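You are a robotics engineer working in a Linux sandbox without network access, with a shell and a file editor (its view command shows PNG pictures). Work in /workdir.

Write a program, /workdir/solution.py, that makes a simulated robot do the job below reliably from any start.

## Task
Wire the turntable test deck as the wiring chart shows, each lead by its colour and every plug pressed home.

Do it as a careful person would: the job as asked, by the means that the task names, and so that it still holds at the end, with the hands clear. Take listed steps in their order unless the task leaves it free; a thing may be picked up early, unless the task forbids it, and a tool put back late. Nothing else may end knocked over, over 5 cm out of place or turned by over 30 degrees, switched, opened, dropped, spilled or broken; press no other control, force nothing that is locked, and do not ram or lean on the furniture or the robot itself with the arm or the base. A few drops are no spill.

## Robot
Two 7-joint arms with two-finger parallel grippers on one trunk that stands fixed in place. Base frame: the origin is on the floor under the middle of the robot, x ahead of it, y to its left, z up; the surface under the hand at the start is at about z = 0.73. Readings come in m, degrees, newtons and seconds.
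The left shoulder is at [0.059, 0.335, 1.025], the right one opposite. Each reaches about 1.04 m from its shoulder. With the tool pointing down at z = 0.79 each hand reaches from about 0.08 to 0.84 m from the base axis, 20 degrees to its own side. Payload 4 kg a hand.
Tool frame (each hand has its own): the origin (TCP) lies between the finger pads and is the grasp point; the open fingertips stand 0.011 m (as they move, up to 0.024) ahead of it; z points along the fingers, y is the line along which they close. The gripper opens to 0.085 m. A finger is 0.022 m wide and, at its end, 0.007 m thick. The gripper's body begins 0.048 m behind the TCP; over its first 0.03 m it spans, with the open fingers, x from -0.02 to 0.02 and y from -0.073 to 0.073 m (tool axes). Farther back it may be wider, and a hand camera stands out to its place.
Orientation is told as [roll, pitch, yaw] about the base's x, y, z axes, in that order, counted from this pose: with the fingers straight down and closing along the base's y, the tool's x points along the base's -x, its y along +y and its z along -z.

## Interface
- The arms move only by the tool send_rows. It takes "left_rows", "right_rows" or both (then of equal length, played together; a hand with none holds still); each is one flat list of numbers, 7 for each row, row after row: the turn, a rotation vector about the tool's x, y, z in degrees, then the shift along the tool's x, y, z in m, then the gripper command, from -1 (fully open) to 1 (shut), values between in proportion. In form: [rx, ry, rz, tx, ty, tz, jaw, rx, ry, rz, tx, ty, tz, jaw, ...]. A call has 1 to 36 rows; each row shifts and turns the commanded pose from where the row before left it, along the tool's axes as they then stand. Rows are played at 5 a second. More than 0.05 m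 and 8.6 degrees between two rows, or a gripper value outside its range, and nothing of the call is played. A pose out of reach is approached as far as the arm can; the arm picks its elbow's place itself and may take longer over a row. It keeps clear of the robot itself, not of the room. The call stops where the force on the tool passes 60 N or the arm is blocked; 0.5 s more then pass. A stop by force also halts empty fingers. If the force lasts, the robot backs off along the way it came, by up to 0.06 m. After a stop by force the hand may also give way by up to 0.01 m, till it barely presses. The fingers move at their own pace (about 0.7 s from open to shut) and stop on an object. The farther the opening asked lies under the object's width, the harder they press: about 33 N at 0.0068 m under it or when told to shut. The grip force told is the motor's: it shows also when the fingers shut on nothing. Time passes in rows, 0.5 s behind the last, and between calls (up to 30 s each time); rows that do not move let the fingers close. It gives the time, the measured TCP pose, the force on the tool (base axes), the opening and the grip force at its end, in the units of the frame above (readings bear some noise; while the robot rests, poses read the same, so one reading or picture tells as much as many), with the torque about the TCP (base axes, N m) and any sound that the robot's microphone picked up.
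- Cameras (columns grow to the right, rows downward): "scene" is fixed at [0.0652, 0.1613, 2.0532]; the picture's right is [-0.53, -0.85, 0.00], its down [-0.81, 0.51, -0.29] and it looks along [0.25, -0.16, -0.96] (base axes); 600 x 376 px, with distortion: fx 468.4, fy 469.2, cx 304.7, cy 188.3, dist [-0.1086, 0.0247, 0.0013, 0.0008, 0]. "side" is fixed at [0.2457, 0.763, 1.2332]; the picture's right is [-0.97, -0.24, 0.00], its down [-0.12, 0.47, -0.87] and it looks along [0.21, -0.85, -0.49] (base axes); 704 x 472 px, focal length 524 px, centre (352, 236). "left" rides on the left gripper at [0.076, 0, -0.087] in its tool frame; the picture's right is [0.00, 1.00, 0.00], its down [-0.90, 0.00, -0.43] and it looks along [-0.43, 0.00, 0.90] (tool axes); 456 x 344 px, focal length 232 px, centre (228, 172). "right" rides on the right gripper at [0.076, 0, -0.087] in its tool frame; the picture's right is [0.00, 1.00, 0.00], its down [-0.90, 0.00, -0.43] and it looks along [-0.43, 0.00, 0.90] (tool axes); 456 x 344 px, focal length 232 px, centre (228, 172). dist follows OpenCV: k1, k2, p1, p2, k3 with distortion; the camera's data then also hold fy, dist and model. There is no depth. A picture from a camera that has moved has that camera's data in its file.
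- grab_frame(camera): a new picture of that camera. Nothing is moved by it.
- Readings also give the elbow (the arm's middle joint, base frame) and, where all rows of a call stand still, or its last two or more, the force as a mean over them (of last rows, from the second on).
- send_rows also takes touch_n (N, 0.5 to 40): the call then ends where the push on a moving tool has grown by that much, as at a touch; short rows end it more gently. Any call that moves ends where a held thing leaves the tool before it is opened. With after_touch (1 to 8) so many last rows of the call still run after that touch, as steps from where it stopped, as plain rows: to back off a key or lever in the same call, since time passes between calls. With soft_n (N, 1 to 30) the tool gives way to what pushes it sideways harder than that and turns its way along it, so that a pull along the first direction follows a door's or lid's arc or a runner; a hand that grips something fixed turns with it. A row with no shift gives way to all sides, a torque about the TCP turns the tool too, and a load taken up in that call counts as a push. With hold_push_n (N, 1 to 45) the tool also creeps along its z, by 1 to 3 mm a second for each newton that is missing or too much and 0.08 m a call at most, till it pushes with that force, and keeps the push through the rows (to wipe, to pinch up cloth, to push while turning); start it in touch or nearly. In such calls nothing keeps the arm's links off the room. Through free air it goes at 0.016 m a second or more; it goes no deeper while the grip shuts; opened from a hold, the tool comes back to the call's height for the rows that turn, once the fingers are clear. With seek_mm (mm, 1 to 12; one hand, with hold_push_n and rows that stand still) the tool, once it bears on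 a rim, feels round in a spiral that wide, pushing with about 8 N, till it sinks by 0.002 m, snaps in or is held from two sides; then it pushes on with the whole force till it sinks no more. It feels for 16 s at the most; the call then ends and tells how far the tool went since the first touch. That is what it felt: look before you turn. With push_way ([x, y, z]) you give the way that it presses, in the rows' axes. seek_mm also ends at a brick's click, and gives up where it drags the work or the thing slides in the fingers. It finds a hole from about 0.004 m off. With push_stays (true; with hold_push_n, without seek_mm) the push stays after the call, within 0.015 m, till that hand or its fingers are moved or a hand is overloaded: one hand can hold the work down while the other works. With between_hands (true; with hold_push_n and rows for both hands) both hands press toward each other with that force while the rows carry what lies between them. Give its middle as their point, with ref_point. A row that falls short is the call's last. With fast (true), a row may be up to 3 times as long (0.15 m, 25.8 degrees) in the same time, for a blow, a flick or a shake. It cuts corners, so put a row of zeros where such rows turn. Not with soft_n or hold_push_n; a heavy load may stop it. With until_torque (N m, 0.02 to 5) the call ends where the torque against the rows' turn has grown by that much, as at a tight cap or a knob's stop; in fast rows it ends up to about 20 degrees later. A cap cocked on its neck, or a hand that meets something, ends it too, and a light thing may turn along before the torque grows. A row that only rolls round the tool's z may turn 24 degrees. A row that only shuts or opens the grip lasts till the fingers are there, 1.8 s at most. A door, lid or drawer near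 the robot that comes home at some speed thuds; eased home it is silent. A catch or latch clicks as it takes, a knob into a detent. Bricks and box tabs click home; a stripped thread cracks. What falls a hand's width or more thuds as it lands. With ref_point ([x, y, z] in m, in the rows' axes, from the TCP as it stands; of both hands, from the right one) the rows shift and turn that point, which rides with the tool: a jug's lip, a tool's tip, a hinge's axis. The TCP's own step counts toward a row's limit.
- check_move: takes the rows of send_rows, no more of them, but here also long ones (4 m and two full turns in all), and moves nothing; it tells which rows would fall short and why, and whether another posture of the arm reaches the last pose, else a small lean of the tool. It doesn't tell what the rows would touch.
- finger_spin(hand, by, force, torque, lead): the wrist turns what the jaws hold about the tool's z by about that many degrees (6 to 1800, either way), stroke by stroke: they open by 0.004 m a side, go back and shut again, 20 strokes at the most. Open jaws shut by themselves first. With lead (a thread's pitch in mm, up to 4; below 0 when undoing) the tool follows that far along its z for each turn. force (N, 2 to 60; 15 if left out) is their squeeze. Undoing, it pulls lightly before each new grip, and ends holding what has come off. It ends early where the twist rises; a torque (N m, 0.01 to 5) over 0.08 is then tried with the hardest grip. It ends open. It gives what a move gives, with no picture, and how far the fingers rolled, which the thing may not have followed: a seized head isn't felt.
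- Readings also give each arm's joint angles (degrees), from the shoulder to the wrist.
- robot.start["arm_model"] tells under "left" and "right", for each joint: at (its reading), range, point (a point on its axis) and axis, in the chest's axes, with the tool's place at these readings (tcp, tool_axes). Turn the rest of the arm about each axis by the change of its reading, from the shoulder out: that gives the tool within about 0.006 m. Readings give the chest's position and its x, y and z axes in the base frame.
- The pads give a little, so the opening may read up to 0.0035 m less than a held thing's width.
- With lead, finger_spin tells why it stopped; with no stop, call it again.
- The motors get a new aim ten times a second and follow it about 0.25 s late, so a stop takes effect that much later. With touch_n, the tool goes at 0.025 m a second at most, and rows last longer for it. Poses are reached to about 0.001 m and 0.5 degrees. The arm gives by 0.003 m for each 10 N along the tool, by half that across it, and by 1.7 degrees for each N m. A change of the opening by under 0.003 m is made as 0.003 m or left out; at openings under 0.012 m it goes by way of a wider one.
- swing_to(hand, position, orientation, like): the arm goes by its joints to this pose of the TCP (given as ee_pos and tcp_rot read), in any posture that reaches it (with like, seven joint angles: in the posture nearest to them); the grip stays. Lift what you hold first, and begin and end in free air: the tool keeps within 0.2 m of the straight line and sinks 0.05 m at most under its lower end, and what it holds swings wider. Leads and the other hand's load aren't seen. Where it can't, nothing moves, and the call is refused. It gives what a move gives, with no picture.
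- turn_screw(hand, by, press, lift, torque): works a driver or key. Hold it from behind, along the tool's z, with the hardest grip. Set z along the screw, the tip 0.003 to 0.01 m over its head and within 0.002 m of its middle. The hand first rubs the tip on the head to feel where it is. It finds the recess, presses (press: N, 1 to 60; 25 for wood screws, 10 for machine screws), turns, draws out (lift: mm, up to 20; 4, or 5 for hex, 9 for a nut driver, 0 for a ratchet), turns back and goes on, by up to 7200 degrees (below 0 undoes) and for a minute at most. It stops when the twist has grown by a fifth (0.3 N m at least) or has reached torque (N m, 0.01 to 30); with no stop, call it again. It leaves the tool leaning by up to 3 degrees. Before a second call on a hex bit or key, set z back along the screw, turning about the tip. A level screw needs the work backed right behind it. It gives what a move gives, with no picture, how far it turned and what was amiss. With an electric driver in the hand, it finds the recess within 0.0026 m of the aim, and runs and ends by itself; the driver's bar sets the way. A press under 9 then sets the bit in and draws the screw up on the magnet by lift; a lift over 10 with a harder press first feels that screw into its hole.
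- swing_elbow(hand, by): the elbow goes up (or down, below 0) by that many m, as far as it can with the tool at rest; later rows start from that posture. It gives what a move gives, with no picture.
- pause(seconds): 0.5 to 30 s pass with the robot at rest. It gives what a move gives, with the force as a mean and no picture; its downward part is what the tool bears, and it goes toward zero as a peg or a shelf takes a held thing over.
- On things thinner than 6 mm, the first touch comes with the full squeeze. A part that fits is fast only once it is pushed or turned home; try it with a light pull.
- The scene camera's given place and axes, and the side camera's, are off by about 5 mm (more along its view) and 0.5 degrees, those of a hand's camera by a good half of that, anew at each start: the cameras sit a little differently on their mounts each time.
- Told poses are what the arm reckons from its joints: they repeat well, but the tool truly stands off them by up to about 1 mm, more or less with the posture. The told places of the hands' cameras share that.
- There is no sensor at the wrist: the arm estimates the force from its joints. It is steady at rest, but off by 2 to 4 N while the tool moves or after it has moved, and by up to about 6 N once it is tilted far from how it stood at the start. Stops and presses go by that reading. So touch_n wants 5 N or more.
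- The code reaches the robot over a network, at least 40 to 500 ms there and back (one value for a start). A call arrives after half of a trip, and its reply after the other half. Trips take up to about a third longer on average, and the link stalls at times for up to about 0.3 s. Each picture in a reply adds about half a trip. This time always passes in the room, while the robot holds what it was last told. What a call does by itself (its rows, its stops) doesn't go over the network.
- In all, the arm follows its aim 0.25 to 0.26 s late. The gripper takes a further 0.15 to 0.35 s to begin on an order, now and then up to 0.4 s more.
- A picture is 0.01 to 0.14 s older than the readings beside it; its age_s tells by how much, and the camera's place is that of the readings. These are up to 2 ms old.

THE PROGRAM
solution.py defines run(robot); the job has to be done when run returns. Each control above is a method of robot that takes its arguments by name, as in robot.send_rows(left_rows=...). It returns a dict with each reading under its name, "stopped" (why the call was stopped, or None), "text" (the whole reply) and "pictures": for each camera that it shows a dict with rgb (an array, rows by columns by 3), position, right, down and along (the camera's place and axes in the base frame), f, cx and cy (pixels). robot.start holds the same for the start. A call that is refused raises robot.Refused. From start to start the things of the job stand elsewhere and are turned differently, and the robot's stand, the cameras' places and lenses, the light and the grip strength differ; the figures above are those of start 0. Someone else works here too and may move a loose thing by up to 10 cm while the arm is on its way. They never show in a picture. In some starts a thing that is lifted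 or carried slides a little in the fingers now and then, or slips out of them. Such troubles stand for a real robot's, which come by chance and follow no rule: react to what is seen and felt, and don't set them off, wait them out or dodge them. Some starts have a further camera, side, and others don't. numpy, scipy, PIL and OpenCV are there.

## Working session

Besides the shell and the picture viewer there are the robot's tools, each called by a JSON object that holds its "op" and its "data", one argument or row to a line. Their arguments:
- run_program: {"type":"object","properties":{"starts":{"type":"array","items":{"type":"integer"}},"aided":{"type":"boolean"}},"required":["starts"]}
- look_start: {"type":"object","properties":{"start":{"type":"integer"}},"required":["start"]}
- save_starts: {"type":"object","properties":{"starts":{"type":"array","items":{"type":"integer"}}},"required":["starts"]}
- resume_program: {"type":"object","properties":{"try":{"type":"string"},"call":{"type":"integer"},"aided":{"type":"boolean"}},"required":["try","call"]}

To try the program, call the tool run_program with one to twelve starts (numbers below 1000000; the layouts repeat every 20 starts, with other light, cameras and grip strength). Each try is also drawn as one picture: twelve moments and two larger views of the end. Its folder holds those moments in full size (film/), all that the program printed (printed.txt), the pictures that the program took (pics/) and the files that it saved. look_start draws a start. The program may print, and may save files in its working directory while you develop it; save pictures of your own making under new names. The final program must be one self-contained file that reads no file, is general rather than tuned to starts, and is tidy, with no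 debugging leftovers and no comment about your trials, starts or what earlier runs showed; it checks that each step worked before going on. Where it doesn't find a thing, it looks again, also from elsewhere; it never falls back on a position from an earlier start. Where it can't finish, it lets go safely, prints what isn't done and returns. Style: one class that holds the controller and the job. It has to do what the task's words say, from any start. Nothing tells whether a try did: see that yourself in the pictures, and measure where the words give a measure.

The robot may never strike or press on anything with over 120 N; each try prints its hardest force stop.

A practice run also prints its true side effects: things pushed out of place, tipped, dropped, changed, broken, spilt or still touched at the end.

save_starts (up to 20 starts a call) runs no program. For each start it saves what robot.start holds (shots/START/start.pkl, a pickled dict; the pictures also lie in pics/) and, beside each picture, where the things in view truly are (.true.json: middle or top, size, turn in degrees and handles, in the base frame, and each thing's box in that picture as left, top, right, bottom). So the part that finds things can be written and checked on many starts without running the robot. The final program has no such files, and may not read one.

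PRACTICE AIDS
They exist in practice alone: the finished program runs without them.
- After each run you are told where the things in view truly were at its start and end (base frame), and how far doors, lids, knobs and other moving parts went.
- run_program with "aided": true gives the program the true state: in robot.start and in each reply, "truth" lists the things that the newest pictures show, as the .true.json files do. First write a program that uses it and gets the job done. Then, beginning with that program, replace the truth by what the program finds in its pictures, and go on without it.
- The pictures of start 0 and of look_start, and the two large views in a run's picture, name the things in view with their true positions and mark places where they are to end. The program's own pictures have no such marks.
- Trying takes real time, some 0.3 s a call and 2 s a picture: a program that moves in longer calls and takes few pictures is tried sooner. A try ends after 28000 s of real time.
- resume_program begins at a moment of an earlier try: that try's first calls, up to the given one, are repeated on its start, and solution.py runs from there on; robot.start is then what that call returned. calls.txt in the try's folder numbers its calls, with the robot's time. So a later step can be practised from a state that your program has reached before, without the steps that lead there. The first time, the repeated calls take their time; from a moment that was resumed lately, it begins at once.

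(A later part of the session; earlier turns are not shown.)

{"op": "run_program", "data": {
  "starts": [0,1,2,3,4,5,6,7,8,9,10,11],
  "aided": true
}}

```text
start 0: the program ran to its end; ended at 47 s after 30 calls; force stops 0; side effects: none; picture: runs/006_start0/film.png
truly, at the start (base frame, m): black lead middle [0.45, -0.186, 0.733]; black plug middle [0.364, -0.149, 0.736], turned -83.0 degrees; black plug middle [0.369, -0.193, 0.736], turned -83.0 degrees; red lead middle [0.45, 0.271, 0.733]; red plug middle [0.386, 0.34, 0.736], turned -124.0 degrees; red plug middle [0.362, 0.303, 0.736], turned -124.0 degrees; yellow lead middle [0.364, 0.123, 0.733]; yellow plug middle [0.284, 0.111, 0.736], turned -88.0 degrees; yellow plug middle [0.286, 0.067, 0.736], turned -88.0 degrees; blue lead middle [0.546, -0.353, 0.733]; blue plug middle [0.456, -0.325, 0.736], turned -94.0 degrees; blue plug middle [0.454, -0.369, 0.736], turned -94.0 degrees; wiring chart middle [0.711, -0.06, 0.863], turned -95.0 degrees; display lens middle [0.369, -0.45, 0.737], turned -85.0 degrees; scrap tray middle [0.469, 0.515, 0.742], turned -90.0 degrees
truly, at the end (base frame, m): black lead middle [0.45, -0.186, 0.733]; black plug middle [0.364, -0.149, 0.736], turned -83.0 degrees; black plug middle [0.369, -0.193, 0.736], turned -83.0 degrees; red lead middle [0.45, 0.271, 0.733]; red plug middle [0.386, 0.34, 0.736], turned -124.0 degrees; red plug middle [0.362, 0.303, 0.736], turned -124.0 degrees; yellow lead middle [0.364, 0.123, 0.733]; yellow plug middle [0.284, 0.111, 0.736], turned -88.0 degrees; yellow plug middle [0.286, 0.067, 0.736], turned -88.0 degrees; blue lead middle [0.546, -0.353, 0.733]; blue plug middle [0.456, -0.325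, 0.736], turned -94.0 degrees; blue plug middle [0.454, -0.369, 0.736], turned -94.0 degrees; display lens middle [0.369, -0.45, 0.737], turned -85.0 degrees; circuit board middle [0.369, -0.585, 0.742], turned -92.0 degrees; scrap tray middle [0.469, 0.515, 0.742], turned -90.0 degrees; charred hook middle [0.542, 0.662, 0.762], turned -90.0 degrees
left [ 0.49  0.2   1.04 20.    0.  ] err [ 0.3 -0.4 -0.1] [ 0.1 -0.1  0.1] [-2.1, 38.5, -33.1, 61.6, 11.0, 102.8, 152.5] None 1.5
right [ 0.49 -0.2   1.04 20.    0.  ] err [-0.5  0.2 -0.5] [ 0.   0.2 -0.2] [-11.7, 46.5, -61.1, 61.2, 26.4, 107.0, 139.3] None 3.0
right [  0.33  -0.52   1.05   0.   -45.  ] err [-0.9 -0.3 -0.1] [ 0.1  0.1 -0.1] [-94.4, 12.6, -70.2, 100.5, 12.2, 75.6, 156.4] None 6.6
left [ 0.537  0.     1.018 10.     0.   ] err [-0.7 -0.6 -0.1] [-0.   0.1  0.1] [22.7, 50.4, -30.6, 39.0, 16.4, 101.9, 137.5] None 8.8
left [  0.42   0.     1.05 -35.     0.  ] err [-0.5  0.2  0.9] [-0.2 -0.  -0. ] [43.8, 13.7, -21.2, 101.7, 44.4, 56.8, 93.9] None 11.4
left [ 0.552  0.     0.873 15.     0.   ] err [-0.2  0.   0.1] [-0.1  0.  -0.2] [21.0, 60.4, -27.3, 45.8, 14.4, 89.4, 140.6] None 14.1
left [  0.463   0.      0.886 -25.      0.   ] err [-0.5  0.2  0.3] [-0.2  0.1 -0.1] [46.7, 29.7, -5.0, 105.9, 39.9, 34.6, 98.0] None 16.6
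left [  0.49    0.      0.907 -10.     70.   ] err [-0.2 -0.4 -0.2] [ 0.1 -0.  -0. ] [43.9, 40.8, 2.2, 73.9, 8.5, 69.3, 64.5] None 19.9
left [ 4.80e-01  8.00e-03  9.06e-01 -5.00e+00  1.40e+02] err [-0.  -0.  -0.5] [-0.1 -0.1  0.1] [46.2, 40.3, 16.1, 75.4, -10.4, 70.6, 10.5] None 23.2
left [ 0.33  0.52  1.05  0.   45.  ] err [-0.6  0.7  0. ] [-0.1  0.1 -0.1] [-66.7, 5.6, -34.2, 101.0, 3.3, 74.5, 166.8] None 27.6
right [ 0.537  0.     1.018 10.     0.   ] err [-0.6  0.7 -0.1] [-0.   0.  -0.2] [17.5, 54.9, -54.4, 38.6, 34.6, 105.2, 129.8] None 31.5
right [ 0.552  0.     0.873 15.     0.   ] err [-0.4 -0.2 -0.2] [-0.   0.2  0.1] [14.6, 66.5, -53.9, 44.9, 36.5, 94.3, 130.7] None 33.6
right [  0.463   0.      0.886 -25.      0.   ] err [-0.1 -0.1  0.2] [ 0.2 -0.1  0.3] [23.9, 35.8, -39.2, 105.2, 62.5, 48.6, 80.6] None 36.1
right [  0.49   -0.      0.907 -10.    -70.   ] err [ 0.2  0.  -0.4] [-0.1 -0.   0. ] [27.0, 44.7, -30.7, 73.0, 30.9, 74.7, 48.7] None 39.4
right [ 4.80e-01 -8.00e-03  9.06e-01 -5.00e+00 -1.40e+02] err [-0.1  0.   0. ] [-0.  -0.1  0. ] [28.1, 41.4, -17.4, 74.5, 12.0, 70.9, -6.4] None 42.6
right [  0.33  -0.52   1.05   0.   -45.  ] err [-0.9  0.1 -0.6] [ 0.   0.  -0.1] [-97.8, 32.9, -97.7, 100.6, 32.7, 85.3, 130.5] None 47.0

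start 1: the program ran to its end; ended at 45 s after 30 calls; force stops 0; side effects: none; picture: runs/006_start1/film.png
truly, at the start (base frame, m): black lead middle [0.398, -0.215, 0.734]; black plug middle [0.358, -0.127, 0.736], turned -124.0 degrees; black plug middle [0.334, -0.164, 0.736], turned -124.0 degrees; red lead middle [0.401, 0.231, 0.733]; red plug middle [0.309, 0.246, 0.736], turned -86.0 degrees; red plug middle [0.312, 0.203, 0.736], turned -86.0 degrees; yellow lead middle [0.443, 0.144, 0.733]; yellow plug middle [0.349, 0.146, 0.736], turned -78.0 degrees; yellow plug middle [0.358, 0.103, 0.736], turned -78.0 degrees; blue lead middle [0.438, -0.253, 0.733]; blue plug middle [0.348, -0.227, 0.736], turned -92.0 degrees; blue plug middle [0.347, -0.271, 0.736], turned -92.0 degrees; wiring chart middle [0.717, -0.004, 0.863], turned -80.0 degrees; display lens middle [0.369, -0.5, 0.737], turned -85.0 degrees; scrap tray middle [0.469, 0.465, 0.742], turned -90.0 degrees
truly, at the end (base frame, m): black lead middle [0.398, -0.215, 0.734]; black plug middle [0.358, -0.127, 0.736], turned -124.0 degrees; black plug middle [0.334, -0.164, 0.736], turned -124.0 degrees; red lead middle [0.401, 0.231, 0.733]; red plug middle [0.309, 0.246, 0.736], turned -86.0 degrees; red plug middle [0.312, 0.203, 0.736], turned -86.0 degrees; yellow lead middle [0.443, 0.144, 0.733]; yellow plug middle [0.349, 0.146, 0.736], turned -78.0 degrees; yellow plug middle [0.358, 0.103, 0.736], turned -78.0 degrees; blue lead middle [0.438, -0.253, 0.733]; blue plug middle [0.348, -0.227, 0.736], turned -92.0 degrees; blue plug middle [0.347, -0.271, 0.736], turned -92.0 degrees; display lens middle [0.369, -0.5, 0.737], turned -85.0 degrees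; rack hook middle [0.442, 0.612, 0.762], turned -90.0 degrees; circuit board middle [0.369, -0.635, 0.742], turned -92.0 degrees; scrap tray middle [0.469, 0.465, 0.742], turned -90.0 degrees
left [ 0.49  0.2   1.04 20.    0.  ] err [ 0.1 -0.8  0.5] [-0.  -0.1 -0.1] [-6.7, 41.3, -44.9, 61.4, 17.2, 104.1, 147.4] None 1.4
right [ 0.49 -0.2   1.04 20.    0.  ] err [-0.7  0.6  0. ] [-0.1 -0.1 -0.1] [-13.4, 49.6, -69.6, 61.3, 31.8, 109.0, 134.9] None 2.9
right [  0.33  -0.52   1.05   0.   -45.  ] err [-0.3 -0.4 -0.5] [ 0.1 -0.  -0.1] [-99.2, 26.8, -91.5, 100.4, 27.0, 81.4, 138.0] None 6.1
left [ 0.537  0.     1.018 10.     0.   ] err [-0.2 -0.4 -0.3] [0.2 0.1 0.1] [20.6, 52.2, -40.1, 38.3, 23.7, 103.4, 134.5] None 8.3
left [  0.42   0.     1.05 -35.     0.  ] err [-0.1 -0.3 -0.1] [-0.   0.2  0.1] [32.4, 16.1, -36.2, 101.0, 49.0, 60.4, 90.2] None 10.7
left [ 0.552  0.     0.873 15.     0.   ] err [-0.4 -0.3 -0.7] [-0.  -0.  -0.2] [18.0, 62.5, -38.1, 45.6, 23.3, 90.7, 136.4] None 13.3
left [  0.463   0.      0.886 -25.      0.   ] err [ 0.1 -0.3  0.2] [ 0.  -0.2  0.1] [37.9, 31.1, -17.9, 105.4, 49.5, 39.2, 89.9] None 15.7
left [  0.49    0.      0.907 -10.     70.   ] err [-0.5 -0.1 -0.4] [0.1 0.1 0.1] [36.4, 41.6, -11.8, 73.5, 17.9, 70.9, 57.7] None 18.8
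left [ 4.80e-01  8.00e-03  9.06e-01 -5.00e+00  1.40e+02] err [-0.5 -0.3 -0.2] [ 0.  -0.1 -0. ] [38.1, 40.0, 1.0, 75.0, -0.3, 70.0, 2.8] None 21.9
left [ 0.33  0.52  1.05  0.   45.  ] err [-0.5 -0.3  0. ] [ 0.1 -0.1 -0.2] [-88.4, 9.2, -60.5, 100.8, 8.3, 74.7, 161.2] None 26.1
right [ 0.537  0.     1.018 10.     0.   ] err [-0.4 -0.  -0.1] [0. 0. 0.] [16.6, 56.3, -60.0, 38.5, 39.2, 106.5, 128.3] None 30.0
right [ 0.552  0.     0.873 15.     0.   ] err [-0.   0.1 -0.6] [ 0.1 -0.  -0.1] [13.6, 67.7, -58.7, 45.2, 40.7, 95.2, 128.8] None 31.9
right [  0.463   0.      0.886 -25.      0.   ] err [ 0.8 -0.2  0.6] [ 0.2  0.1 -0.2] [18.6, 39.4, -48.7, 104.6, 67.5, 54.4, 77.3] None 34.2
right [  0.49   -0.      0.907 -10.    -70.   ] err [-0.2  0.1  0.1] [-0.2 -0.1 -0.1] [22.8, 47.2, -40.3, 72.7, 37.7, 77.7, 44.1] None 37.4
right [ 4.80e-01 -8.00e-03  9.06e-01 -5.00e+00 -1.40e+02] err [-0.1 -0.3  0.5] [ 0.2  0.1 -0. ] [23.1, 43.0, -27.1, 74.2, 18.5, 72.1, -11.0] None 40.5
right [  0.33  -0.52   1.05   0.   -45.  ] err [-0.8  0.  -0.3] [ 0.4 -0.2  0.1] [-98.4, 32.3, -97.1, 100.5, 31.8, 84.7, 131.9] None 44.8

start 2: the program ran to its end; ended at 44 s after 30 calls; force stops 0; side effects: none; picture: runs/006_start2/film.png
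truly, at the start (base frame, m): black lead middle [0.349, -0.116, 0.738]; black plug middle [0.264, -0.078, 0.736], turned -101.0 degrees; black plug middle [0.256, -0.121, 0.736], turned -101.0 degrees; red lead middle [0.409, 0.308, 0.734]; red plug middle [0.334, 0.357, 0.736], turned -116.0 degrees; red plug middle [0.314, 0.317, 0.736], turned -116.0 degrees; yellow lead middle [0.482, 0.304, 0.733]; yellow plug middle [0.389, 0.309, 0.736], turned -80.0 degrees; yellow plug middle [0.397, 0.266, 0.736], turned -80.0 degrees; blue lead middle [0.505, -0.204, 0.733]; blue plug middle [0.412, -0.22, 0.736], turned -67.0 degrees; blue plug middle [0.43, -0.26, 0.736], turned -67.0 degrees; display lens middle [0.319, -0.4, 0.737], turned -85.0 degrees; wiring chart middle [0.737, 0.036, 0.863], turned -104.0 degrees; backing plate middle [0.504, -0.505, 0.736], turned -88.0 degrees; relay carton middle [0.844, -0.32, 0.755], turned -87.0 degrees
truly, at the end (base frame, m): black lead middle [0.349, -0.116, 0.738]; black plug middle [0.264, -0.078, 0.736], turned -101.0 degrees; black plug middle [0.256, -0.121, 0.736], turned -101.0 degrees; red lead middle [0.409, 0.308, 0.734]; red plug middle [0.334, 0.357, 0.736], turned -116.0 degrees; red plug middle [0.314, 0.317, 0.736], turned -116.0 degrees; yellow lead middle [0.482, 0.304, 0.733]; yellow plug middle [0.389, 0.309, 0.736], turned -80.0 degrees; yellow plug middle [0.397, 0.266, 0.736], turned -80.0 degrees; blue lead middle [0.505, -0.204, 0.733]; blue plug middle [0.412, -0.22, 0.736], turned -67.0 degrees; blue plug middle [0.43, -0.26, 0.736], turned -67.0 degrees; circuit board middle [0.319, -0.535, 0.742], turned -92.0 degrees; scrap tray middle [0.419, 0.565, 0.742], turned -90.0 degrees;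 display lens middle [0.319, -0.4, 0.737], turned -85.0 degrees; rack hook middle [0.392, 0.712, 0.762], turned -90.0 degrees
left [ 0.49  0.2   1.04 20.    0.  ] err [-0.2 -0.1 -0.3] [ 0.1 -0.1 -0. ] [0.9, 37.1, -26.1, 62.1, 7.4, 102.2, 155.7] None 1.4
right [ 0.49 -0.2   1.04 20.    0.  ] err [-0.6 -0.6  0.3] [-0.1  0.1 -0.1] [-8.0, 42.3, -48.4, 61.3, 19.1, 104.7, 145.6] None 2.8
right [  0.33  -0.52   1.05   0.   -45.  ] err [-1.1 -0.3  0.5] [ 0.   0.  -0.1] [-69.9, 5.7, -37.6, 101.0, 3.6, 74.4, 166.3] None 5.9
left [ 0.537  0.     1.018 10.     0.   ] err [ 0.  -0.3 -0.7] [ 0.  -0.1  0.2] [24.2, 49.5, -24.7, 39.3, 12.1, 101.2, 139.3] None 7.9
left [  0.42   0.     1.05 -35.     0.  ] err [-0.7  0.  -0.2] [ 0.  -0.2  0.1] [49.8, 13.3, -14.0, 102.0, 42.8, 55.6, 94.9] None 10.2
left [ 0.552  0.     0.873 15.     0.   ] err [-0.   0.3  0.1] [ 0.  -0.2  0. ] [22.7, 59.4, -21.5, 46.1, 9.8, 88.7, 142.7] None 12.8
left [  0.463   0.      0.886 -25.      0.   ] err [-0.2 -0.1  0.1] [-0.   0.1  0.1] [52.0, 29.5, 2.4, 105.9, 34.2, 32.7, 102.7] None 15.2
left [  0.49    0.      0.907 -10.     70.   ] err [ 0.6  0.1 -1.1] [0. 0. 0.] [47.5, 40.9, 9.2, 74.2, 3.6, 68.8, 68.2] None 18.2
left [ 4.80e-01  8.00e-03  9.06e-01 -5.00e+00  1.40e+02] err [ 0.3  0.2 -0.1] [0.1 0.1 0.3] [49.6, 41.0, 22.6, 75.3, -14.7, 71.7, 13.6] None 21.2
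left [ 0.33  0.52  1.05  0.   45.  ] err [-0.8  0.  -0.9] [ 0.   0.1 -0.1] [-36.4, 3.8, -1.1, 102.1, 0.2, 74.2, 170.3] None 25.4
right [ 0.537  0.     1.018 10.     0.   ] err [-0.5  0.1 -0.1] [-0.1 -0.1 -0.2] [18.9, 53.2, -46.6, 38.8, 28.6, 103.8, 132.3] None 29.2
right [ 0.552  0.     0.873 15.     0.   ] err [-0.3 -0.3 -0.1] [-0.1  0.1 -0.1] [16.4, 63.9, -44.6, 45.4, 28.8, 92.0, 133.7] None 31.0
right [  0.463   0.      0.886 -25.      0.   ] err [-0.8 -0.   0.5] [ 0.2 -0.2 -0.1] [31.2, 32.8, -27.9, 105.4, 55.9, 43.1, 84.8] None 33.5
right [  0.49   -0.      0.907 -10.    -70.   ] err [-0.2 -0.1 -0.1] [ 0.  -0.1 -0.1] [31.7, 42.7, -20.8, 73.5, 24.1, 72.1, 53.3] None 36.5
right [ 4.80e-01 -8.00e-03  9.06e-01 -5.00e+00 -1.40e+02] err [-0.8 -0.4 -0.5] [-0.2  0.1 -0.3] [33.4, 40.5, -7.7, 74.7, 5.5, 70.4, -1.8] None 39.5
right [  0.33  -0.52   1.05   0.   -45.  ] err [-1.1 -0.5 -0.3] [ 0.2 -0.1 -0. ] [-99.8, 20.4, -84.3, 100.5, 20.5, 78.2, 146.5] None 43.6

start 3: the program ran to its end; ended at 43 s after 30 calls; force stops 0; side effects: none; picture: runs/006_start3/film.png
truly, at the start (base frame, m): black lead middle [0.523, -0.232, 0.733]; black plug middle [0.451, -0.196, 0.736], turned -107.0 degrees; black plug middle [0.438, -0.238, 0.736], turned -107.0 degrees; red lead middle [0.517, 0.303, 0.733]; red plug middle [0.423, 0.294, 0.736], turned -71.0 degrees; red plug middle [0.437, 0.253, 0.736], turned -71.0 degrees; yellow lead middle [0.329, 0.115, 0.736]; yellow plug middle [0.272, 0.11, 0.736], turned -110.0 degrees; yellow plug middle [0.257, 0.069, 0.736], turned -110.0 degrees; blue lead middle [0.454, -0.308, 0.733]; blue plug middle [0.367, -0.341, 0.736], turned -55.0 degrees; blue plug middle [0.392, -0.378, 0.736], turned -56.0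 degrees; wiring chart middle [0.665, -0.033, 0.863], turned -93.0 degrees; scrap tray middle [0.419, 0.515, 0.742], turned -90.0 degrees; display lens middle [0.319, -0.45, 0.737], turned -85.0 degrees; backing plate middle [0.504, -0.555, 0.736], turned -88.0 degrees
truly, at the end (base frame, m): black lead middle [0.523, -0.232, 0.733]; black plug middle [0.451, -0.196, 0.736], turned -107.0 degrees; black plug middle [0.438, -0.238, 0.736], turned -107.0 degrees; red lead middle [0.517, 0.303, 0.733]; red plug middle [0.423, 0.294, 0.736], turned -71.0 degrees; red plug middle [0.437, 0.253, 0.736], turned -71.0 degrees; yellow lead middle [0.329, 0.115, 0.736]; yellow plug middle [0.272, 0.11, 0.736], turned -110.0 degrees; yellow plug middle [0.257, 0.069, 0.736], turned -110.0 degrees; blue lead middle [0.454, -0.308, 0.733]; blue plug middle [0.367, -0.341, 0.736], turned -55.0 degrees; blue plug middle [0.392, -0.378, 0.736], turned -56.0 degrees; circuit board middle [0.319, -0.585, 0.742], turned -92.0 degrees; display lens middle [0.319, -0.45, 0.737], turned -85.0 degrees; rack hook middle [0.392, 0.662, 0.762], turned -90.0 degrees; scrap tray middle [0.419, 0.515, 0.742], turned -90.0 degrees
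left [ 0.49  0.2   1.04 20.    0.  ] err [-0.2 -0.4 -0.4] [ 0.2 -0.2  0. ] [-1.2, 37.9, -30.9, 61.9, 9.9, 102.4, 153.5] None 1.4
right [ 0.49 -0.2   1.04 20.    0.  ] err [-0.1  0.5  0.5] [-0.1  0.1  0.2] [-9.0, 43.5, -52.3, 61.1, 21.4, 105.5, 143.9] None 2.8
right [  0.33  -0.52   1.05   0.   -45.  ] err [-0.3 -0.8  0.5] [-0.1 -0.1  0.1] [-76.3, 6.5, -45.1, 100.9, 4.8, 74.3, 165.1] None 5.9
left [ 0.537  0.     1.018 10.     0.   ] err [-0.5 -0.1 -0. ] [-0.   0.2  0.1] [23.1, 50.2, -28.7, 38.8, 15.0, 102.0, 138.2] None 7.9
left [  0.42   0.     1.05 -35.     0.  ] err [-0.6 -0.5  0.3] [-0.2 -0.   0.2] [45.9, 13.7, -18.6, 101.6, 43.7, 56.4, 94.2] None 10.1
left [ 0.552  0.     0.873 15.     0.   ] err [ 0.2 -0.5  0.1] [-0.2  0.1  0.1] [21.5, 60.2, -25.3, 45.7, 12.5, 89.3, 141.4] None 12.5
left [  0.463   0.      0.886 -25.      0.   ] err [-0.4 -0.2  0.1] [-0.1  0.1  0.2] [48.6, 29.6, -2.4, 105.8, 37.9, 34.1, 99.5] None 14.7
left [  0.49    0.      0.907 -10.     70.   ] err [ 0.3  0.2 -0.5] [-0.   0.2  0. ] [45.0, 40.9, 4.7, 73.8, 6.5, 69.3, 66.1] None 17.7
left [ 4.80e-01  8.00e-03  9.06e-01 -5.00e+00  1.40e+02] err [-0.  -0.6  0.4] [0. 0. 0.] [46.6, 40.5, 16.8, 75.1, -10.9, 71.1, 10.8] None 20.6
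left [ 0.33  0.52  1.05  0.   45.  ] err [-0.3 -0.1 -0.5] [-0.1  0.1  0.1] [-61.5, 5.2, -28.4, 101.2, 2.5, 74.5, 167.4] None 24.7
right [ 0.537  0.     1.018 10.     0.   ] err [-0.9  0.6 -0.3] [-0.2 -0.   0.2] [18.7, 53.9, -49.0, 38.4, 30.6, 104.6, 131.9] None 28.5
right [ 0.552  0.     0.873 15.     0.   ] err [-0.8 -0.1 -0.3] [0.  0.2 0. ] [15.6, 64.9, -48.4, 45.2, 31.9, 92.8, 132.4] None 30.5
right [  0.463   0.      0.886 -25.      0.   ] err [-0.6 -0.   0.2] [-0.2 -0.1  0.2] [28.6, 33.8, -32.0, 105.1, 58.2, 45.3, 83.6] None 32.7
right [  0.49   -0.      0.907 -10.    -70.   ] err [-0.4  0.  -0.6] [-0.3  0.2  0. ] [30.0, 43.6, -24.4, 73.0, 26.5, 73.4, 51.8] None 35.6
right [ 4.80e-01 -8.00e-03  9.06e-01 -5.00e+00 -1.40e+02] err [-0.7 -0.5 -0.1] [-0.1 -0.1  0.1] [31.4, 40.7, -11.2, 74.7, 7.8, 70.4, -3.1] None 38.6
right [  0.33  -0.52   1.05   0.   -45.  ] err [-0.6 -0.3 -0.4] [ 0.1 -0.  -0. ] [-99.4, 20.8, -84.6, 100.4, 21.0, 78.4, 145.7] None 42.7

start 4: the program ran to its end; ended at 52 s after 30 calls; force stops 0; side effects: none; picture: runs/006_start4/film.png
truly, at the start (base frame, m): black lead middle [0.404, -0.086, 0.733]; black plug middle [0.335, -0.022, 0.736], turned -122.0 degrees; black plug middle [0.314, -0.06, 0.736], turned -118.0 degrees; red lead middle [0.523, 0.427, 0.733]; red plug middle [0.433, 0.453, 0.736], turned -93.0 degrees; red plug middle [0.431, 0.409, 0.736], turned -93.0 degrees; yellow lead middle [0.382, 0.214, 0.734]; yellow plug middle [0.323, 0.193, 0.736], turned -91.0 degrees; yellow plug middle [0.322, 0.149, 0.736], turned -91.0 degrees; blue lead middle [0.475, -0.199, 0.733]; blue plug middle [0.391, -0.157, 0.736], turned -103.0 degrees; blue plug middle [0.381, -0.2, 0.736], turned -103.0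 degrees; wiring chart middle [0.788, 0.048, 0.863], turned -78.0 degrees; display lens middle [0.369, -0.35, 0.737], turned -85.0 degrees; backing plate middle [0.554, -0.455, 0.736], turned -88.0 degrees
truly, at the end (base frame, m): black lead middle [0.404, -0.086, 0.733]; black plug middle [0.335, -0.022, 0.736], turned -122.0 degrees; black plug middle [0.314, -0.06, 0.736], turned -118.0 degrees; red lead middle [0.523, 0.427, 0.733]; red plug middle [0.433, 0.453, 0.736], turned -93.0 degrees; red plug middle [0.431, 0.409, 0.736], turned -93.0 degrees; yellow lead middle [0.382, 0.214, 0.734]; yellow plug middle [0.323, 0.193, 0.736], turned -91.0 degrees; yellow plug middle [0.322, 0.149, 0.736], turned -91.0 degrees; blue lead middle [0.475, -0.199, 0.733]; blue plug middle [0.391, -0.157, 0.736], turned -103.0 degrees; blue plug middle [0.381, -0.2, 0.736], turned -103.0 degrees; circuit board middle [0.369, -0.485, 0.742], turned -92.0 degrees; scrap tray middle [0.469, 0.615, 0.742], turned -90.0 degrees; display lens middle [0.369, -0.35, 0.737], turned -85.0 degrees; rack hook middle [0.442, 0.762, 0.762], turned -90.0 degrees
left [ 0.49  0.2   1.04 20.    0.  ] err [ 0.7 -0.5 -0.8] [0. 0. 0.] [-10.8, 45.4, -57.8, 61.2, 24.6, 106.2, 141.1] None 1.5
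right [ 0.49 -0.2   1.04 20.    0.  ] err [-0.5 -0.5  0.5] [ 0.1 -0.1 -0. ] [-4.2, 39.3, -37.8, 61.8, 13.3, 103.1, 150.7] None 3.1
right [  0.33  -0.52   1.05   0.   -45.  ] err [-0.5 -0.4  0.2] [0.1 0.2 0.1] [-55.4, 4.8, -21.7, 101.2, 1.9, 74.6, 168.4] None 7.2
left [ 0.537  0.     1.018 10.     0.   ] err [-0.4 -0.3 -0.4] [-0.   0.2  0.2] [18.2, 54.3, -50.7, 38.3, 31.7, 104.8, 131.1] None 9.4
left [  0.42   0.     1.05 -35.     0.  ] err [-0.1  0.1  0.6] [ 0.  -0.1  0. ] [23.5, 18.9, -49.2, 100.9, 53.9, 64.3, 86.5] None 12.3
left [ 0.552  0.     0.873 15.     0.   ] err [-0.2 -0.8 -0.8] [-0.  -0.  -0.1] [15.5, 65.1, -49.2, 45.3, 32.6, 92.8, 132.2] None 15.3
left [  0.463   0.      0.886 -25.      0.   ] err [-0.   0.2 -0.1] [-0.2 -0.2  0. ] [27.3, 34.3, -33.9, 105.3, 59.6, 45.9, 82.3] None 18.1
left [  0.49    0.      0.907 -10.     70.   ] err [ 0.1 -0.3 -0.5] [ 0.1 -0.  -0. ] [29.2, 43.8, -26.1, 73.1, 27.8, 73.6, 50.8] None 21.7
left [ 4.80e-01  8.00e-03  9.06e-01 -5.00e+00  1.40e+02] err [ 0.4 -0.2 -0.4] [0.1 0.2 0.1] [30.5, 41.1, -13.0, 74.2, 8.9, 70.9, -4.1] None 25.3
left [ 0.33  0.52  1.05  0.   45.  ] err [-0.5 -0.1 -0.9] [-0.1 -0.   0. ] [-99.6, 23.4, -87.9, 100.5, 23.7, 79.5, 142.2] None 30.0
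right [ 0.537  0.     1.018 10.     0.   ] err [-0.2 -0.1 -0.8] [-0.2  0.3  0.1] [20.9, 51.9, -38.0, 38.3, 22.1, 103.2, 135.4] None 34.1
right [ 0.552  0.     0.873 15.     0.   ] err [-0.6 -0.8 -0.5] [-0.1 -0.   0.2] [18.3, 62.2, -36.9, 45.7, 22.4, 90.6, 136.9] None 36.5
right [  0.463   0.      0.886 -25.      0.   ] err [-0.5 -0.2 -0.5] [-0.   0.1  0.1] [37.8, 31.1, -17.9, 105.6, 49.2, 39.0, 90.4] None 39.2
right [  0.49   -0.      0.907 -10.    -70.   ] err [-0.  0. -1.] [ 0.1  0.1 -0.2] [36.4, 41.7, -11.6, 73.5, 17.6, 70.8, 57.8] None 42.8
right [ 4.80e-01 -8.00e-03  9.06e-01 -5.00e+00 -1.40e+02] err [-0.5 -0.1 -0.4] [ 0.   0.3 -0. ] [37.9, 40.1, 1.1, 74.7, -0.6, 70.4, 3.1] None 46.4
right [  0.33  -0.52   1.05   0.   -45.  ] err [-0.7 -0.5  0.1] [0. 0. 0.] [-88.4, 9.5, -60.7, 100.6, 8.6, 74.9, 160.8] None 51.1

start 5: the program ran to its end; ended at 43 s after 30 calls; force stops 0; side effects: none; picture: runs/006_start5/film.png
truly, at the start (base frame, m): black lead middle [0.322, -0.13, 0.739]; black plug middle [0.267, -0.052, 0.736], turned -127.0 degrees; black plug middle [0.241, -0.088, 0.736], turned -127.0 degrees; red lead middle [0.377, 0.355, 0.733]; red plug middle [0.285, 0.371, 0.736], turned -86.0 degrees; red plug middle [0.288, 0.327, 0.736], turned -86.0 degrees; yellow lead middle [0.332, 0.129, 0.74]; yellow plug middle [0.249, 0.165, 0.736], turned -106.0 degrees; yellow plug middle [0.237, 0.122, 0.736], turned -106.0 degrees; blue lead middle [0.393, -0.138, 0.733]; blue plug middle [0.298, -0.133, 0.736], turned -76.0 degrees; blue plug middle [0.309, -0.176, 0.736], turned -76.0 degrees; wiring chart middle [0.711, 0.049, 0.863], turned -79.0 degrees; display lens middle [0.319, -0.4, 0.737], turned -85.0 degrees;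 backing plate middle [0.504, -0.505, 0.736], turned -88.0 degrees; relay carton middle [0.844, -0.32, 0.755], turned -87.0 degrees
truly, at the end (base frame, m): black lead middle [0.322, -0.13, 0.739]; black plug middle [0.267, -0.052, 0.736], turned -127.0 degrees; black plug middle [0.241, -0.088, 0.736], turned -127.0 degrees; red lead middle [0.377, 0.355, 0.733]; red plug middle [0.285, 0.371, 0.736], turned -86.0 degrees; red plug middle [0.288, 0.327, 0.736], turned -86.0 degrees; yellow lead middle [0.332, 0.129, 0.74]; yellow plug middle [0.249, 0.165, 0.736], turned -106.0 degrees; yellow plug middle [0.237, 0.122, 0.736], turned -106.0 degrees; blue lead middle [0.393, -0.138, 0.733]; blue plug middle [0.298, -0.133, 0.736], turned -76.0 degrees; blue plug middle [0.309, -0.176, 0.736], turned -76.0 degrees; circuit board middle [0.319, -0.535, 0.742], turned -92.0 degrees; scrap tray middle [0.419, 0.565, 0.742], turned -90.0 degrees; display lens middle [0.319, -0.4, 0.737], turned -85.0 degrees; rack hook middle [0.392, 0.712, 0.762], turned -90.0 degrees
left [ 0.49  0.2   1.04 20.    0.  ] err [-0.2 -0.4 -0.6] [0.2 0.1 0. ] [-0.2, 37.8, -28.8, 61.7, 8.9, 102.6, 154.4] None 1.4
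right [ 0.49 -0.2   1.04 20.    0.  ] err [-0.1  0.2  0.6] [ 0.1  0.1 -0.2] [-6.8, 41.3, -45.0, 61.3, 17.0, 104.2, 147.2] None 2.8
right [  0.33  -0.52   1.05   0.   -45.  ] err [-1.   0.   0.1] [ 0.1  0.1 -0.1] [-64.8, 5.3, -32.0, 101.2, 2.9, 74.4, 167.0] None 5.8
left [ 0.537  0.     1.018 10.     0.   ] err [-0.4  0.2 -0. ] [0.  0.1 0. ] [23.6, 50.0, -27.0, 38.9, 13.8, 101.8, 138.8] None 7.8
left [  0.42   0.     1.05 -35.     0.  ] err [-0.5  0.1  0.1] [ 0.  -0.1  0.1] [47.2, 13.5, -17.1, 101.8, 43.4, 56.2, 94.5] None 10.1
left [ 0.552  0.     0.873 15.     0.   ] err [ 0.1  0.2 -0.2] [-0.2  0.  -0. ] [21.8, 59.9, -24.0, 45.9, 11.6, 89.0, 141.9] None 12.5
left [  0.463   0.      0.886 -25.      0.   ] err [-0.3 -0.   0.4] [-0.1  0.2  0.1] [50.0, 29.5, -0.3, 105.7, 35.9, 33.6, 101.3] None 14.8
left [  0.49    0.      0.907 -10.     70.   ] err [ 0.6  0.3 -0. ] [0.2 0.  0.2] [45.4, 40.9, 5.3, 73.8, 6.4, 69.4, 66.0] None 17.7
left [ 4.80e-01  8.00e-03  9.06e-01 -5.00e+00  1.40e+02] err [0.1 0.2 0.7] [ 0.1  0.2 -0. ] [47.6, 40.6, 18.8, 75.1, -12.1, 71.4, 11.8] None 20.7
left [ 0.33  0.52  1.05  0.   45.  ] err [-1.2  0.1  0.7] [-0.1  0.1  0.1] [-57.6, 4.8, -24.0, 101.2, 2.0, 74.6, 168.1] None 24.8
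right [ 0.537  0.     1.018 10.     0.   ] err [-0.6 -0.   0.2] [-0.1  0.  -0.1] [19.6, 52.8, -44.0, 38.6, 26.6, 103.7, 133.3] None 28.8
right [ 0.552  0.     0.873 15.     0.   ] err [-0.2  0.3 -0.1] [-0.1  0.2  0. ] [17.1, 63.6, -42.3, 44.9, 26.8, 91.9, 134.9] None 30.6
right [  0.463   0.      0.886 -25.      0.   ] err [-0.  -0.3  0.5] [ 0.2  0.2 -0.2] [32.8, 32.2, -25.0, 105.1, 53.4, 42.0, 87.0] None 32.8
right [  0.49   -0.      0.907 -10.    -70.   ] err [ 0.3 -0.5  0.1] [ 0.1  0.  -0.1] [33.0, 42.3, -18.0, 73.5, 22.0, 71.7, 54.8] None 35.8
right [ 4.80e-01 -8.00e-03  9.06e-01 -5.00e+00 -1.40e+02] err [-0.6 -0.1  0. ] [-0.1 -0.1  0. ] [34.8, 40.2, -5.0, 74.8, 3.7, 70.2, -0.2] None 38.8
right [  0.33  -0.52   1.05   0.   -45.  ] err [-0.5 -0.5 -0.1] [ 0.1 -0.1 -0.2] [-97.8, 16.0, -77.5, 100.4, 16.0, 76.5, 151.9] None 42.9

start 6: the program ran to its end; ended at 52 s after 30 calls; force stops 0; side effects: none; picture: runs/006_start6/film.png
truly, at the start (base frame, m): black lead middle [0.383, -0.099, 0.733]; black plug middle [0.317, -0.033, 0.736], turned -92.0 degrees; black plug middle [0.316, -0.077, 0.736], turned -92.0 degrees; red lead middle [0.391, 0.262, 0.733]; red plug middle [0.321, 0.325, 0.736], turned -119.0 degrees; red plug middle [0.3, 0.286, 0.736], turned -119.0 degrees; yellow lead middle [0.419, 0.201, 0.734]; yellow plug middle [0.349, 0.212, 0.736], turned -115.0 degrees; yellow plug middle [0.33, 0.172, 0.736], turned -115.0 degrees; blue lead middle [0.535, -0.307, 0.733]; blue plug middle [0.444, -0.286, 0.736], turned -89.0 degrees; blue plug middle [0.444, -0.33, 0.736], turned -89.0 degrees; scrap tray middle [0.469, 0.565, 0.742], turned -90.0 degrees; display lens middle [0.369, -0.4, 0.737], turned -85.0 degrees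; wiring chart middle [0.774, -0.022, 0.863], turned -100.0 degrees; backing plate middle [0.554, -0.505, 0.736], turned -88.0 degrees
truly, at the end (base frame, m): black lead middle [0.383, -0.099, 0.733]; black plug middle [0.317, -0.033, 0.736], turned -92.0 degrees; black plug middle [0.316, -0.077, 0.736], turned -92.0 degrees; red lead middle [0.391, 0.262, 0.733]; red plug middle [0.321, 0.325, 0.736], turned -119.0 degrees; red plug middle [0.3, 0.286, 0.736], turned -119.0 degrees; yellow lead middle [0.419, 0.201, 0.734]; yellow plug middle [0.349, 0.212, 0.736], turned -115.0 degrees; yellow plug middle [0.33, 0.172, 0.736], turned -115.0 degrees; blue lead middle [0.535, -0.307, 0.733]; blue plug middle [0.444, -0.286, 0.736], turned -89.0 degrees; blue plug middle [0.444, -0.33, 0.736], turned -89.0 degrees; circuit board middle [0.369, -0.535, 0.742], turned -92.0 degrees; display lens middle [0.369, -0.4, 0.737], turned -85.0 degrees; scrap tray middle [0.469, 0.565, 0.742], turned -90.0 degrees; backing plate middle [0.554, -0.505, 0.736], turned -88.0 degrees
left [ 0.49  0.2   1.04 20.    0.  ] err [-0.1 -0.7  0.2] [ 0.1 -0.1 -0. ] [-11.2, 45.8, -59.5, 61.3, 25.6, 106.5, 140.2] None 1.7
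right [ 0.49 -0.2   1.04 20.    0.  ] err [-0.3 -0.3  0.7] [ 0.   0.  -0.1] [-7.8, 42.0, -47.6, 61.4, 18.6, 104.5, 146.0] None 3.3
right [  0.33  -0.52   1.05   0.   -45.  ] err [-0.4 -0.2 -0.3] [ 0.   0.1 -0.1] [-68.5, 5.9, -36.5, 101.0, 3.7, 74.5, 166.1] None 7.1
left [ 0.537  0.     1.018 10.     0.   ] err [-0.1 -0.5  1.3] [ 0.1 -0.2  0.1] [18.1, 54.4, -52.0, 38.3, 33.0, 105.0, 130.7] None 10.3
left [  0.42   0.     1.05 -35.     0.  ] err [-0.5  0.1  0.5] [-0.1  0.1 -0.1] [22.1, 19.4, -51.2, 100.9, 54.4, 64.8, 86.1] None 13.1
left [ 0.552  0.     0.873 15.     0.   ] err [0.5 0.7 0.4] [ 0.2  0.1 -0.2] [15.3, 65.5, -50.5, 44.7, 33.8, 93.7, 132.0] None 16.0
left [  0.463   0.      0.886 -25.      0.   ] err [ 0.2  0.6 -0.3] [-0.  -0.  -0.1] [25.9, 35.0, -36.0, 105.0, 60.5, 47.1, 82.0] None 19.5
left [  0.49    0.      0.907 -10.     70.   ] err [-0.   0.4 -0.1] [0. 0. 0.] [28.2, 44.0, -27.9, 73.3, 28.9, 73.8, 50.1] None 23.0
left [ 4.80e-01  8.00e-03  9.06e-01 -5.00e+00  1.40e+02] err [ 0.1  0.8 -0.5] [ 0.2 -0.1 -0. ] [29.6, 41.1, -14.6, 74.5, 10.2, 70.7, -4.9] None 26.5
left [ 0.33  0.52  1.05  0.   45.  ] err [-0.9  0.6  0.2] [-0.1  0.  -0.1] [-97.8, 33.3, -98.1, 100.4, 32.9, 85.6, 130.4] None 31.0
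right [ 0.537  0.     1.018 10.     0.   ] err [-0.4  0.3 -0. ] [-0.1  0.1  0. ] [19.2, 53.3, -46.0, 38.3, 28.1, 104.2, 132.7] None 35.1
right [ 0.552  0.     0.873 15.     0.   ] err [-0.7 -0.2 -0.2] [-0.1  0.1  0.1] [16.6, 63.9, -44.1, 45.3, 28.4, 92.0, 134.1] None 37.4
right [  0.463   0.      0.886 -25.      0.   ] err [-0.2 -0.   0.4] [ 0.2 -0.  -0. ] [31.4, 32.7, -27.4, 105.3, 55.3, 42.9, 85.5] None 40.1
right [  0.49   -0.      0.907 -10.    -70.   ] err [-0.  -0.5 -0.8] [ 0.1  0.3 -0.2] [31.8, 42.8, -20.4, 73.2, 23.4, 72.4, 53.9] None 43.6
right [ 4.80e-01 -8.00e-03  9.06e-01 -5.00e+00 -1.40e+02] err [-0.3 -0.2 -0.2] [ 0.   0.1 -0.1] [33.4, 40.5, -7.3, 74.5, 5.0, 70.4, -1.2] None 47.1
right [  0.33  -0.52   1.05   0.   -45.  ] err [-0.9 -0.1  0.1] [0.2 0.1 0.2] [-99.0, 18.8, -81.8, 100.3, 18.9, 77.7, 148.7] None 51.7

start 7: the program ran to its end; ended at 42 s after 30 calls; force stops 0; side effects: none; picture: runs/006_start7/film.png
truly, at the start (base frame, m): black lead middle [0.391, -0.251, 0.733]; black plug middle [0.328, -0.182, 0.736], turned -125.0 degrees; black plug middle [0.303, -0.219, 0.736], turned -122.0 degrees; red lead middle [0.499, 0.363, 0.733]; red plug middle [0.406, 0.374, 0.736], turned -83.0 degrees; red plug middle [0.411, 0.331, 0.736], turned -83.0 degrees; yellow lead middle [0.352, 0.139, 0.742]; yellow plug middle [0.307, 0.133, 0.736], turned -113.0 degrees; yellow plug middle [0.29, 0.092, 0.736], turned -113.0 degrees; blue lead middle [0.354, -0.258, 0.734]; blue plug middle [0.266, -0.291, 0.736], turned -55.0 degrees; blue plug middle [0.29, -0.328, 0.736], turned -56.0 degrees; wiring chart middle [0.683, -0.047, 0.863], turned -106.0 degrees; display lens middle [0.319, -0.45, 0.737], turned -85.0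 degrees
truly, at the end (base frame, m): black lead middle [0.391, -0.251, 0.733]; black plug middle [0.328, -0.182, 0.736], turned -125.0 degrees; black plug middle [0.303, -0.219, 0.736], turned -122.0 degrees; red lead middle [0.499, 0.363, 0.733]; red plug middle [0.406, 0.374, 0.736], turned -83.0 degrees; red plug middle [0.411, 0.331, 0.736], turned -83.0 degrees; yellow lead middle [0.352, 0.139, 0.742]; yellow plug middle [0.307, 0.133, 0.736], turned -113.0 degrees; yellow plug middle [0.29, 0.092, 0.736], turned -113.0 degrees; blue lead middle [0.354, -0.258, 0.734]; blue plug middle [0.266, -0.291, 0.736], turned -55.0 degrees; blue plug middle [0.29, -0.328, 0.736], turned -56.0 degrees; circuit board middle [0.319, -0.585, 0.742], turned -92.0 degrees; display lens middle [0.319, -0.45, 0.737], turned -85.0 degrees; rack hook middle [0.392, 0.662, 0.762], turned -90.0 degrees; scrap tray middle [0.419, 0.515, 0.742], turned -90.0 degrees
left [ 0.49  0.2   1.04 20.    0.  ] err [ 0.7 -0.1  0.6] [-0.  -0.1 -0.1] [-2.1, 38.5, -33.0, 61.5, 10.9, 102.9, 152.9] None 1.4
right [ 0.49 -0.2   1.04 20.    0.  ] err [-0.9  0.1 -0.2] [-0.2  0.2  0.1] [-10.7, 45.4, -57.9, 61.2, 24.7, 106.4, 141.0] None 2.8
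right [  0.33  -0.52   1.05   0.   -45.  ] err [-0.3 -0.3  0.4] [0.1 0.2 0.1] [-86.6, 9.2, -58.5, 100.4, 8.2, 75.1, 161.3] None 5.7
left [ 0.537  0.     1.018 10.     0.   ] err [-0.2 -0.2 -0. ] [ 0.2  0.1 -0. ] [22.9, 50.6, -30.4, 38.5, 16.4, 102.4, 137.8] None 7.7
left [  0.42   0.     1.05 -35.     0.  ] err [-0.1  0.4  0.4] [-0.2  0.  -0.3] [43.4, 13.7, -21.4, 101.9, 44.3, 56.4, 94.2] None 10.0
left [ 0.552  0.     0.873 15.     0.   ] err [-0.   0.  -0.6] [ 0.   0.2 -0.1] [21.0, 60.6, -27.3, 45.4, 14.4, 89.7, 140.6] None 12.4
left [  0.463   0.      0.886 -25.      0.   ] err [-0.1  0.4 -0.1] [-0.3 -0.   0.1] [47.3, 29.6, -4.1, 106.0, 39.6, 34.2, 98.0] None 14.6
left [  0.49    0.      0.907 -10.     70.   ] err [-0.3 -0.  -0. ] [ 0.   0.1 -0.1] [43.2, 40.8, 1.1, 74.0, 9.1, 69.4, 64.3] None 17.5
left [ 4.80e-01  8.00e-03  9.06e-01 -5.00e+00  1.40e+02] err [-0.1  0.3 -0.2] [-0.1  0.2 -0.2] [45.4, 40.4, 14.8, 75.2, -9.7, 70.9, 10.2] None 20.5
left [ 0.33  0.52  1.05  0.   45.  ] err [-0.2  0.6 -0.1] [-0.1 -0.1 -0.2] [-66.3, 5.5, -33.6, 101.1, 3.1, 74.3, 167.1] None 24.5
right [ 0.537  0.     1.018 10.     0.   ] err [-0.4  0.6 -0.1] [-0.3  0.1 -0. ] [18.2, 54.8, -52.4, 38.0, 33.3, 105.4, 130.6] None 28.4
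right [ 0.552  0.     0.873 15.     0.   ] err [-0.6 -0.8 -0.8] [0.  0.3 0. ] [14.8, 66.0, -52.1, 45.1, 35.0, 93.8, 131.2] None 30.1
right [  0.463   0.      0.886 -25.      0.   ] err [-0.8 -0.4 -0.1] [0. 0. 0.] [25.6, 35.1, -36.6, 105.1, 60.9, 47.5, 81.5] None 32.3
right [  0.49   -0.      0.907 -10.    -70.   ] err [-0.3  0.  -0.3] [-0.2  0.  -0.1] [28.1, 44.3, -28.4, 73.0, 29.4, 74.3, 49.7] None 35.3
right [ 4.80e-01 -8.00e-03  9.06e-01 -5.00e+00 -1.40e+02] err [-0.1 -0.5 -0.2] [0.1 0.2 0.1] [29.1, 41.3, -15.3, 74.3, 10.3, 70.9, -4.9] None 38.3
right [  0.33  -0.52   1.05   0.   -45.  ] err [-0.9 -0.5 -0.1] [0.1 0.1 0.1] [-97.1, 35.0, -99.5, 100.4, 34.4, 87.0, 128.5] None 42.2

start 8: the program ran to its end; ended at 57 s after 30 calls; force stops 0; side effects: none; picture: runs/006_start8/film.png
truly, at the start (base frame, m): black lead middle [0.384, -0.163, 0.738]; black plug middle [0.324, -0.093, 0.736], turned -93.0 degrees; black plug middle [0.322, -0.137, 0.736], turned -93.0 degrees; red lead middle [0.509, 0.332, 0.733]; red plug middle [0.418, 0.353, 0.736], turned -89.0 degrees; red plug middle [0.418, 0.309, 0.736], turned -89.0 degrees; yellow lead middle [0.551, 0.208, 0.733]; yellow plug middle [0.467, 0.23, 0.736], turned -88.0 degrees; yellow plug middle [0.469, 0.186, 0.736], turned -88.0 degrees; blue lead middle [0.37, -0.29, 0.733]; blue plug middle [0.285, -0.249, 0.736], turned -102.0 degrees; blue plug middle [0.276, -0.292, 0.736], turned -102.0 degrees; wiring chart middle [0.673, 0.04, 0.863], turned -94.0 degrees; display lens middle [0.319, -0.45, 0.737], turned -85.0 degrees
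truly, at the end (base frame, m): black lead middle [0.384, -0.163, 0.738]; black plug middle [0.324, -0.093, 0.736], turned -93.0 degrees; black plug middle [0.322, -0.137, 0.736], turned -93.0 degrees; red lead middle [0.509, 0.332, 0.733]; red plug middle [0.418, 0.353, 0.736], turned -89.0 degrees; red plug middle [0.418, 0.309, 0.736], turned -89.0 degrees; yellow lead middle [0.551, 0.208, 0.733]; yellow plug middle [0.467, 0.23, 0.736], turned -88.0 degrees; yellow plug middle [0.469, 0.186, 0.736], turned -88.0 degrees; blue lead middle [0.37, -0.29, 0.733]; blue plug middle [0.285, -0.249, 0.736], turned -102.0 degrees; blue plug middle [0.276, -0.292, 0.736], turned -102.0 degrees; circuit board middle [0.319, -0.585, 0.742], turned -92.0 degrees; display lens middle [0.319, -0.45, 0.737], turned -85.0 degrees; rack hook middle [0.392, 0.662, 0.762], turned -90.0 degrees; scrap tray middle [0.419, 0.515, 0.742], turned -90.0 degrees
left [ 0.49  0.2   1.04 20.    0.  ] err [-0.5 -0.2 -0.6] [-0.3  0.1  0.2] [1.3, 36.9, -24.7, 62.1, 6.4, 102.1, 156.4] None 1.6
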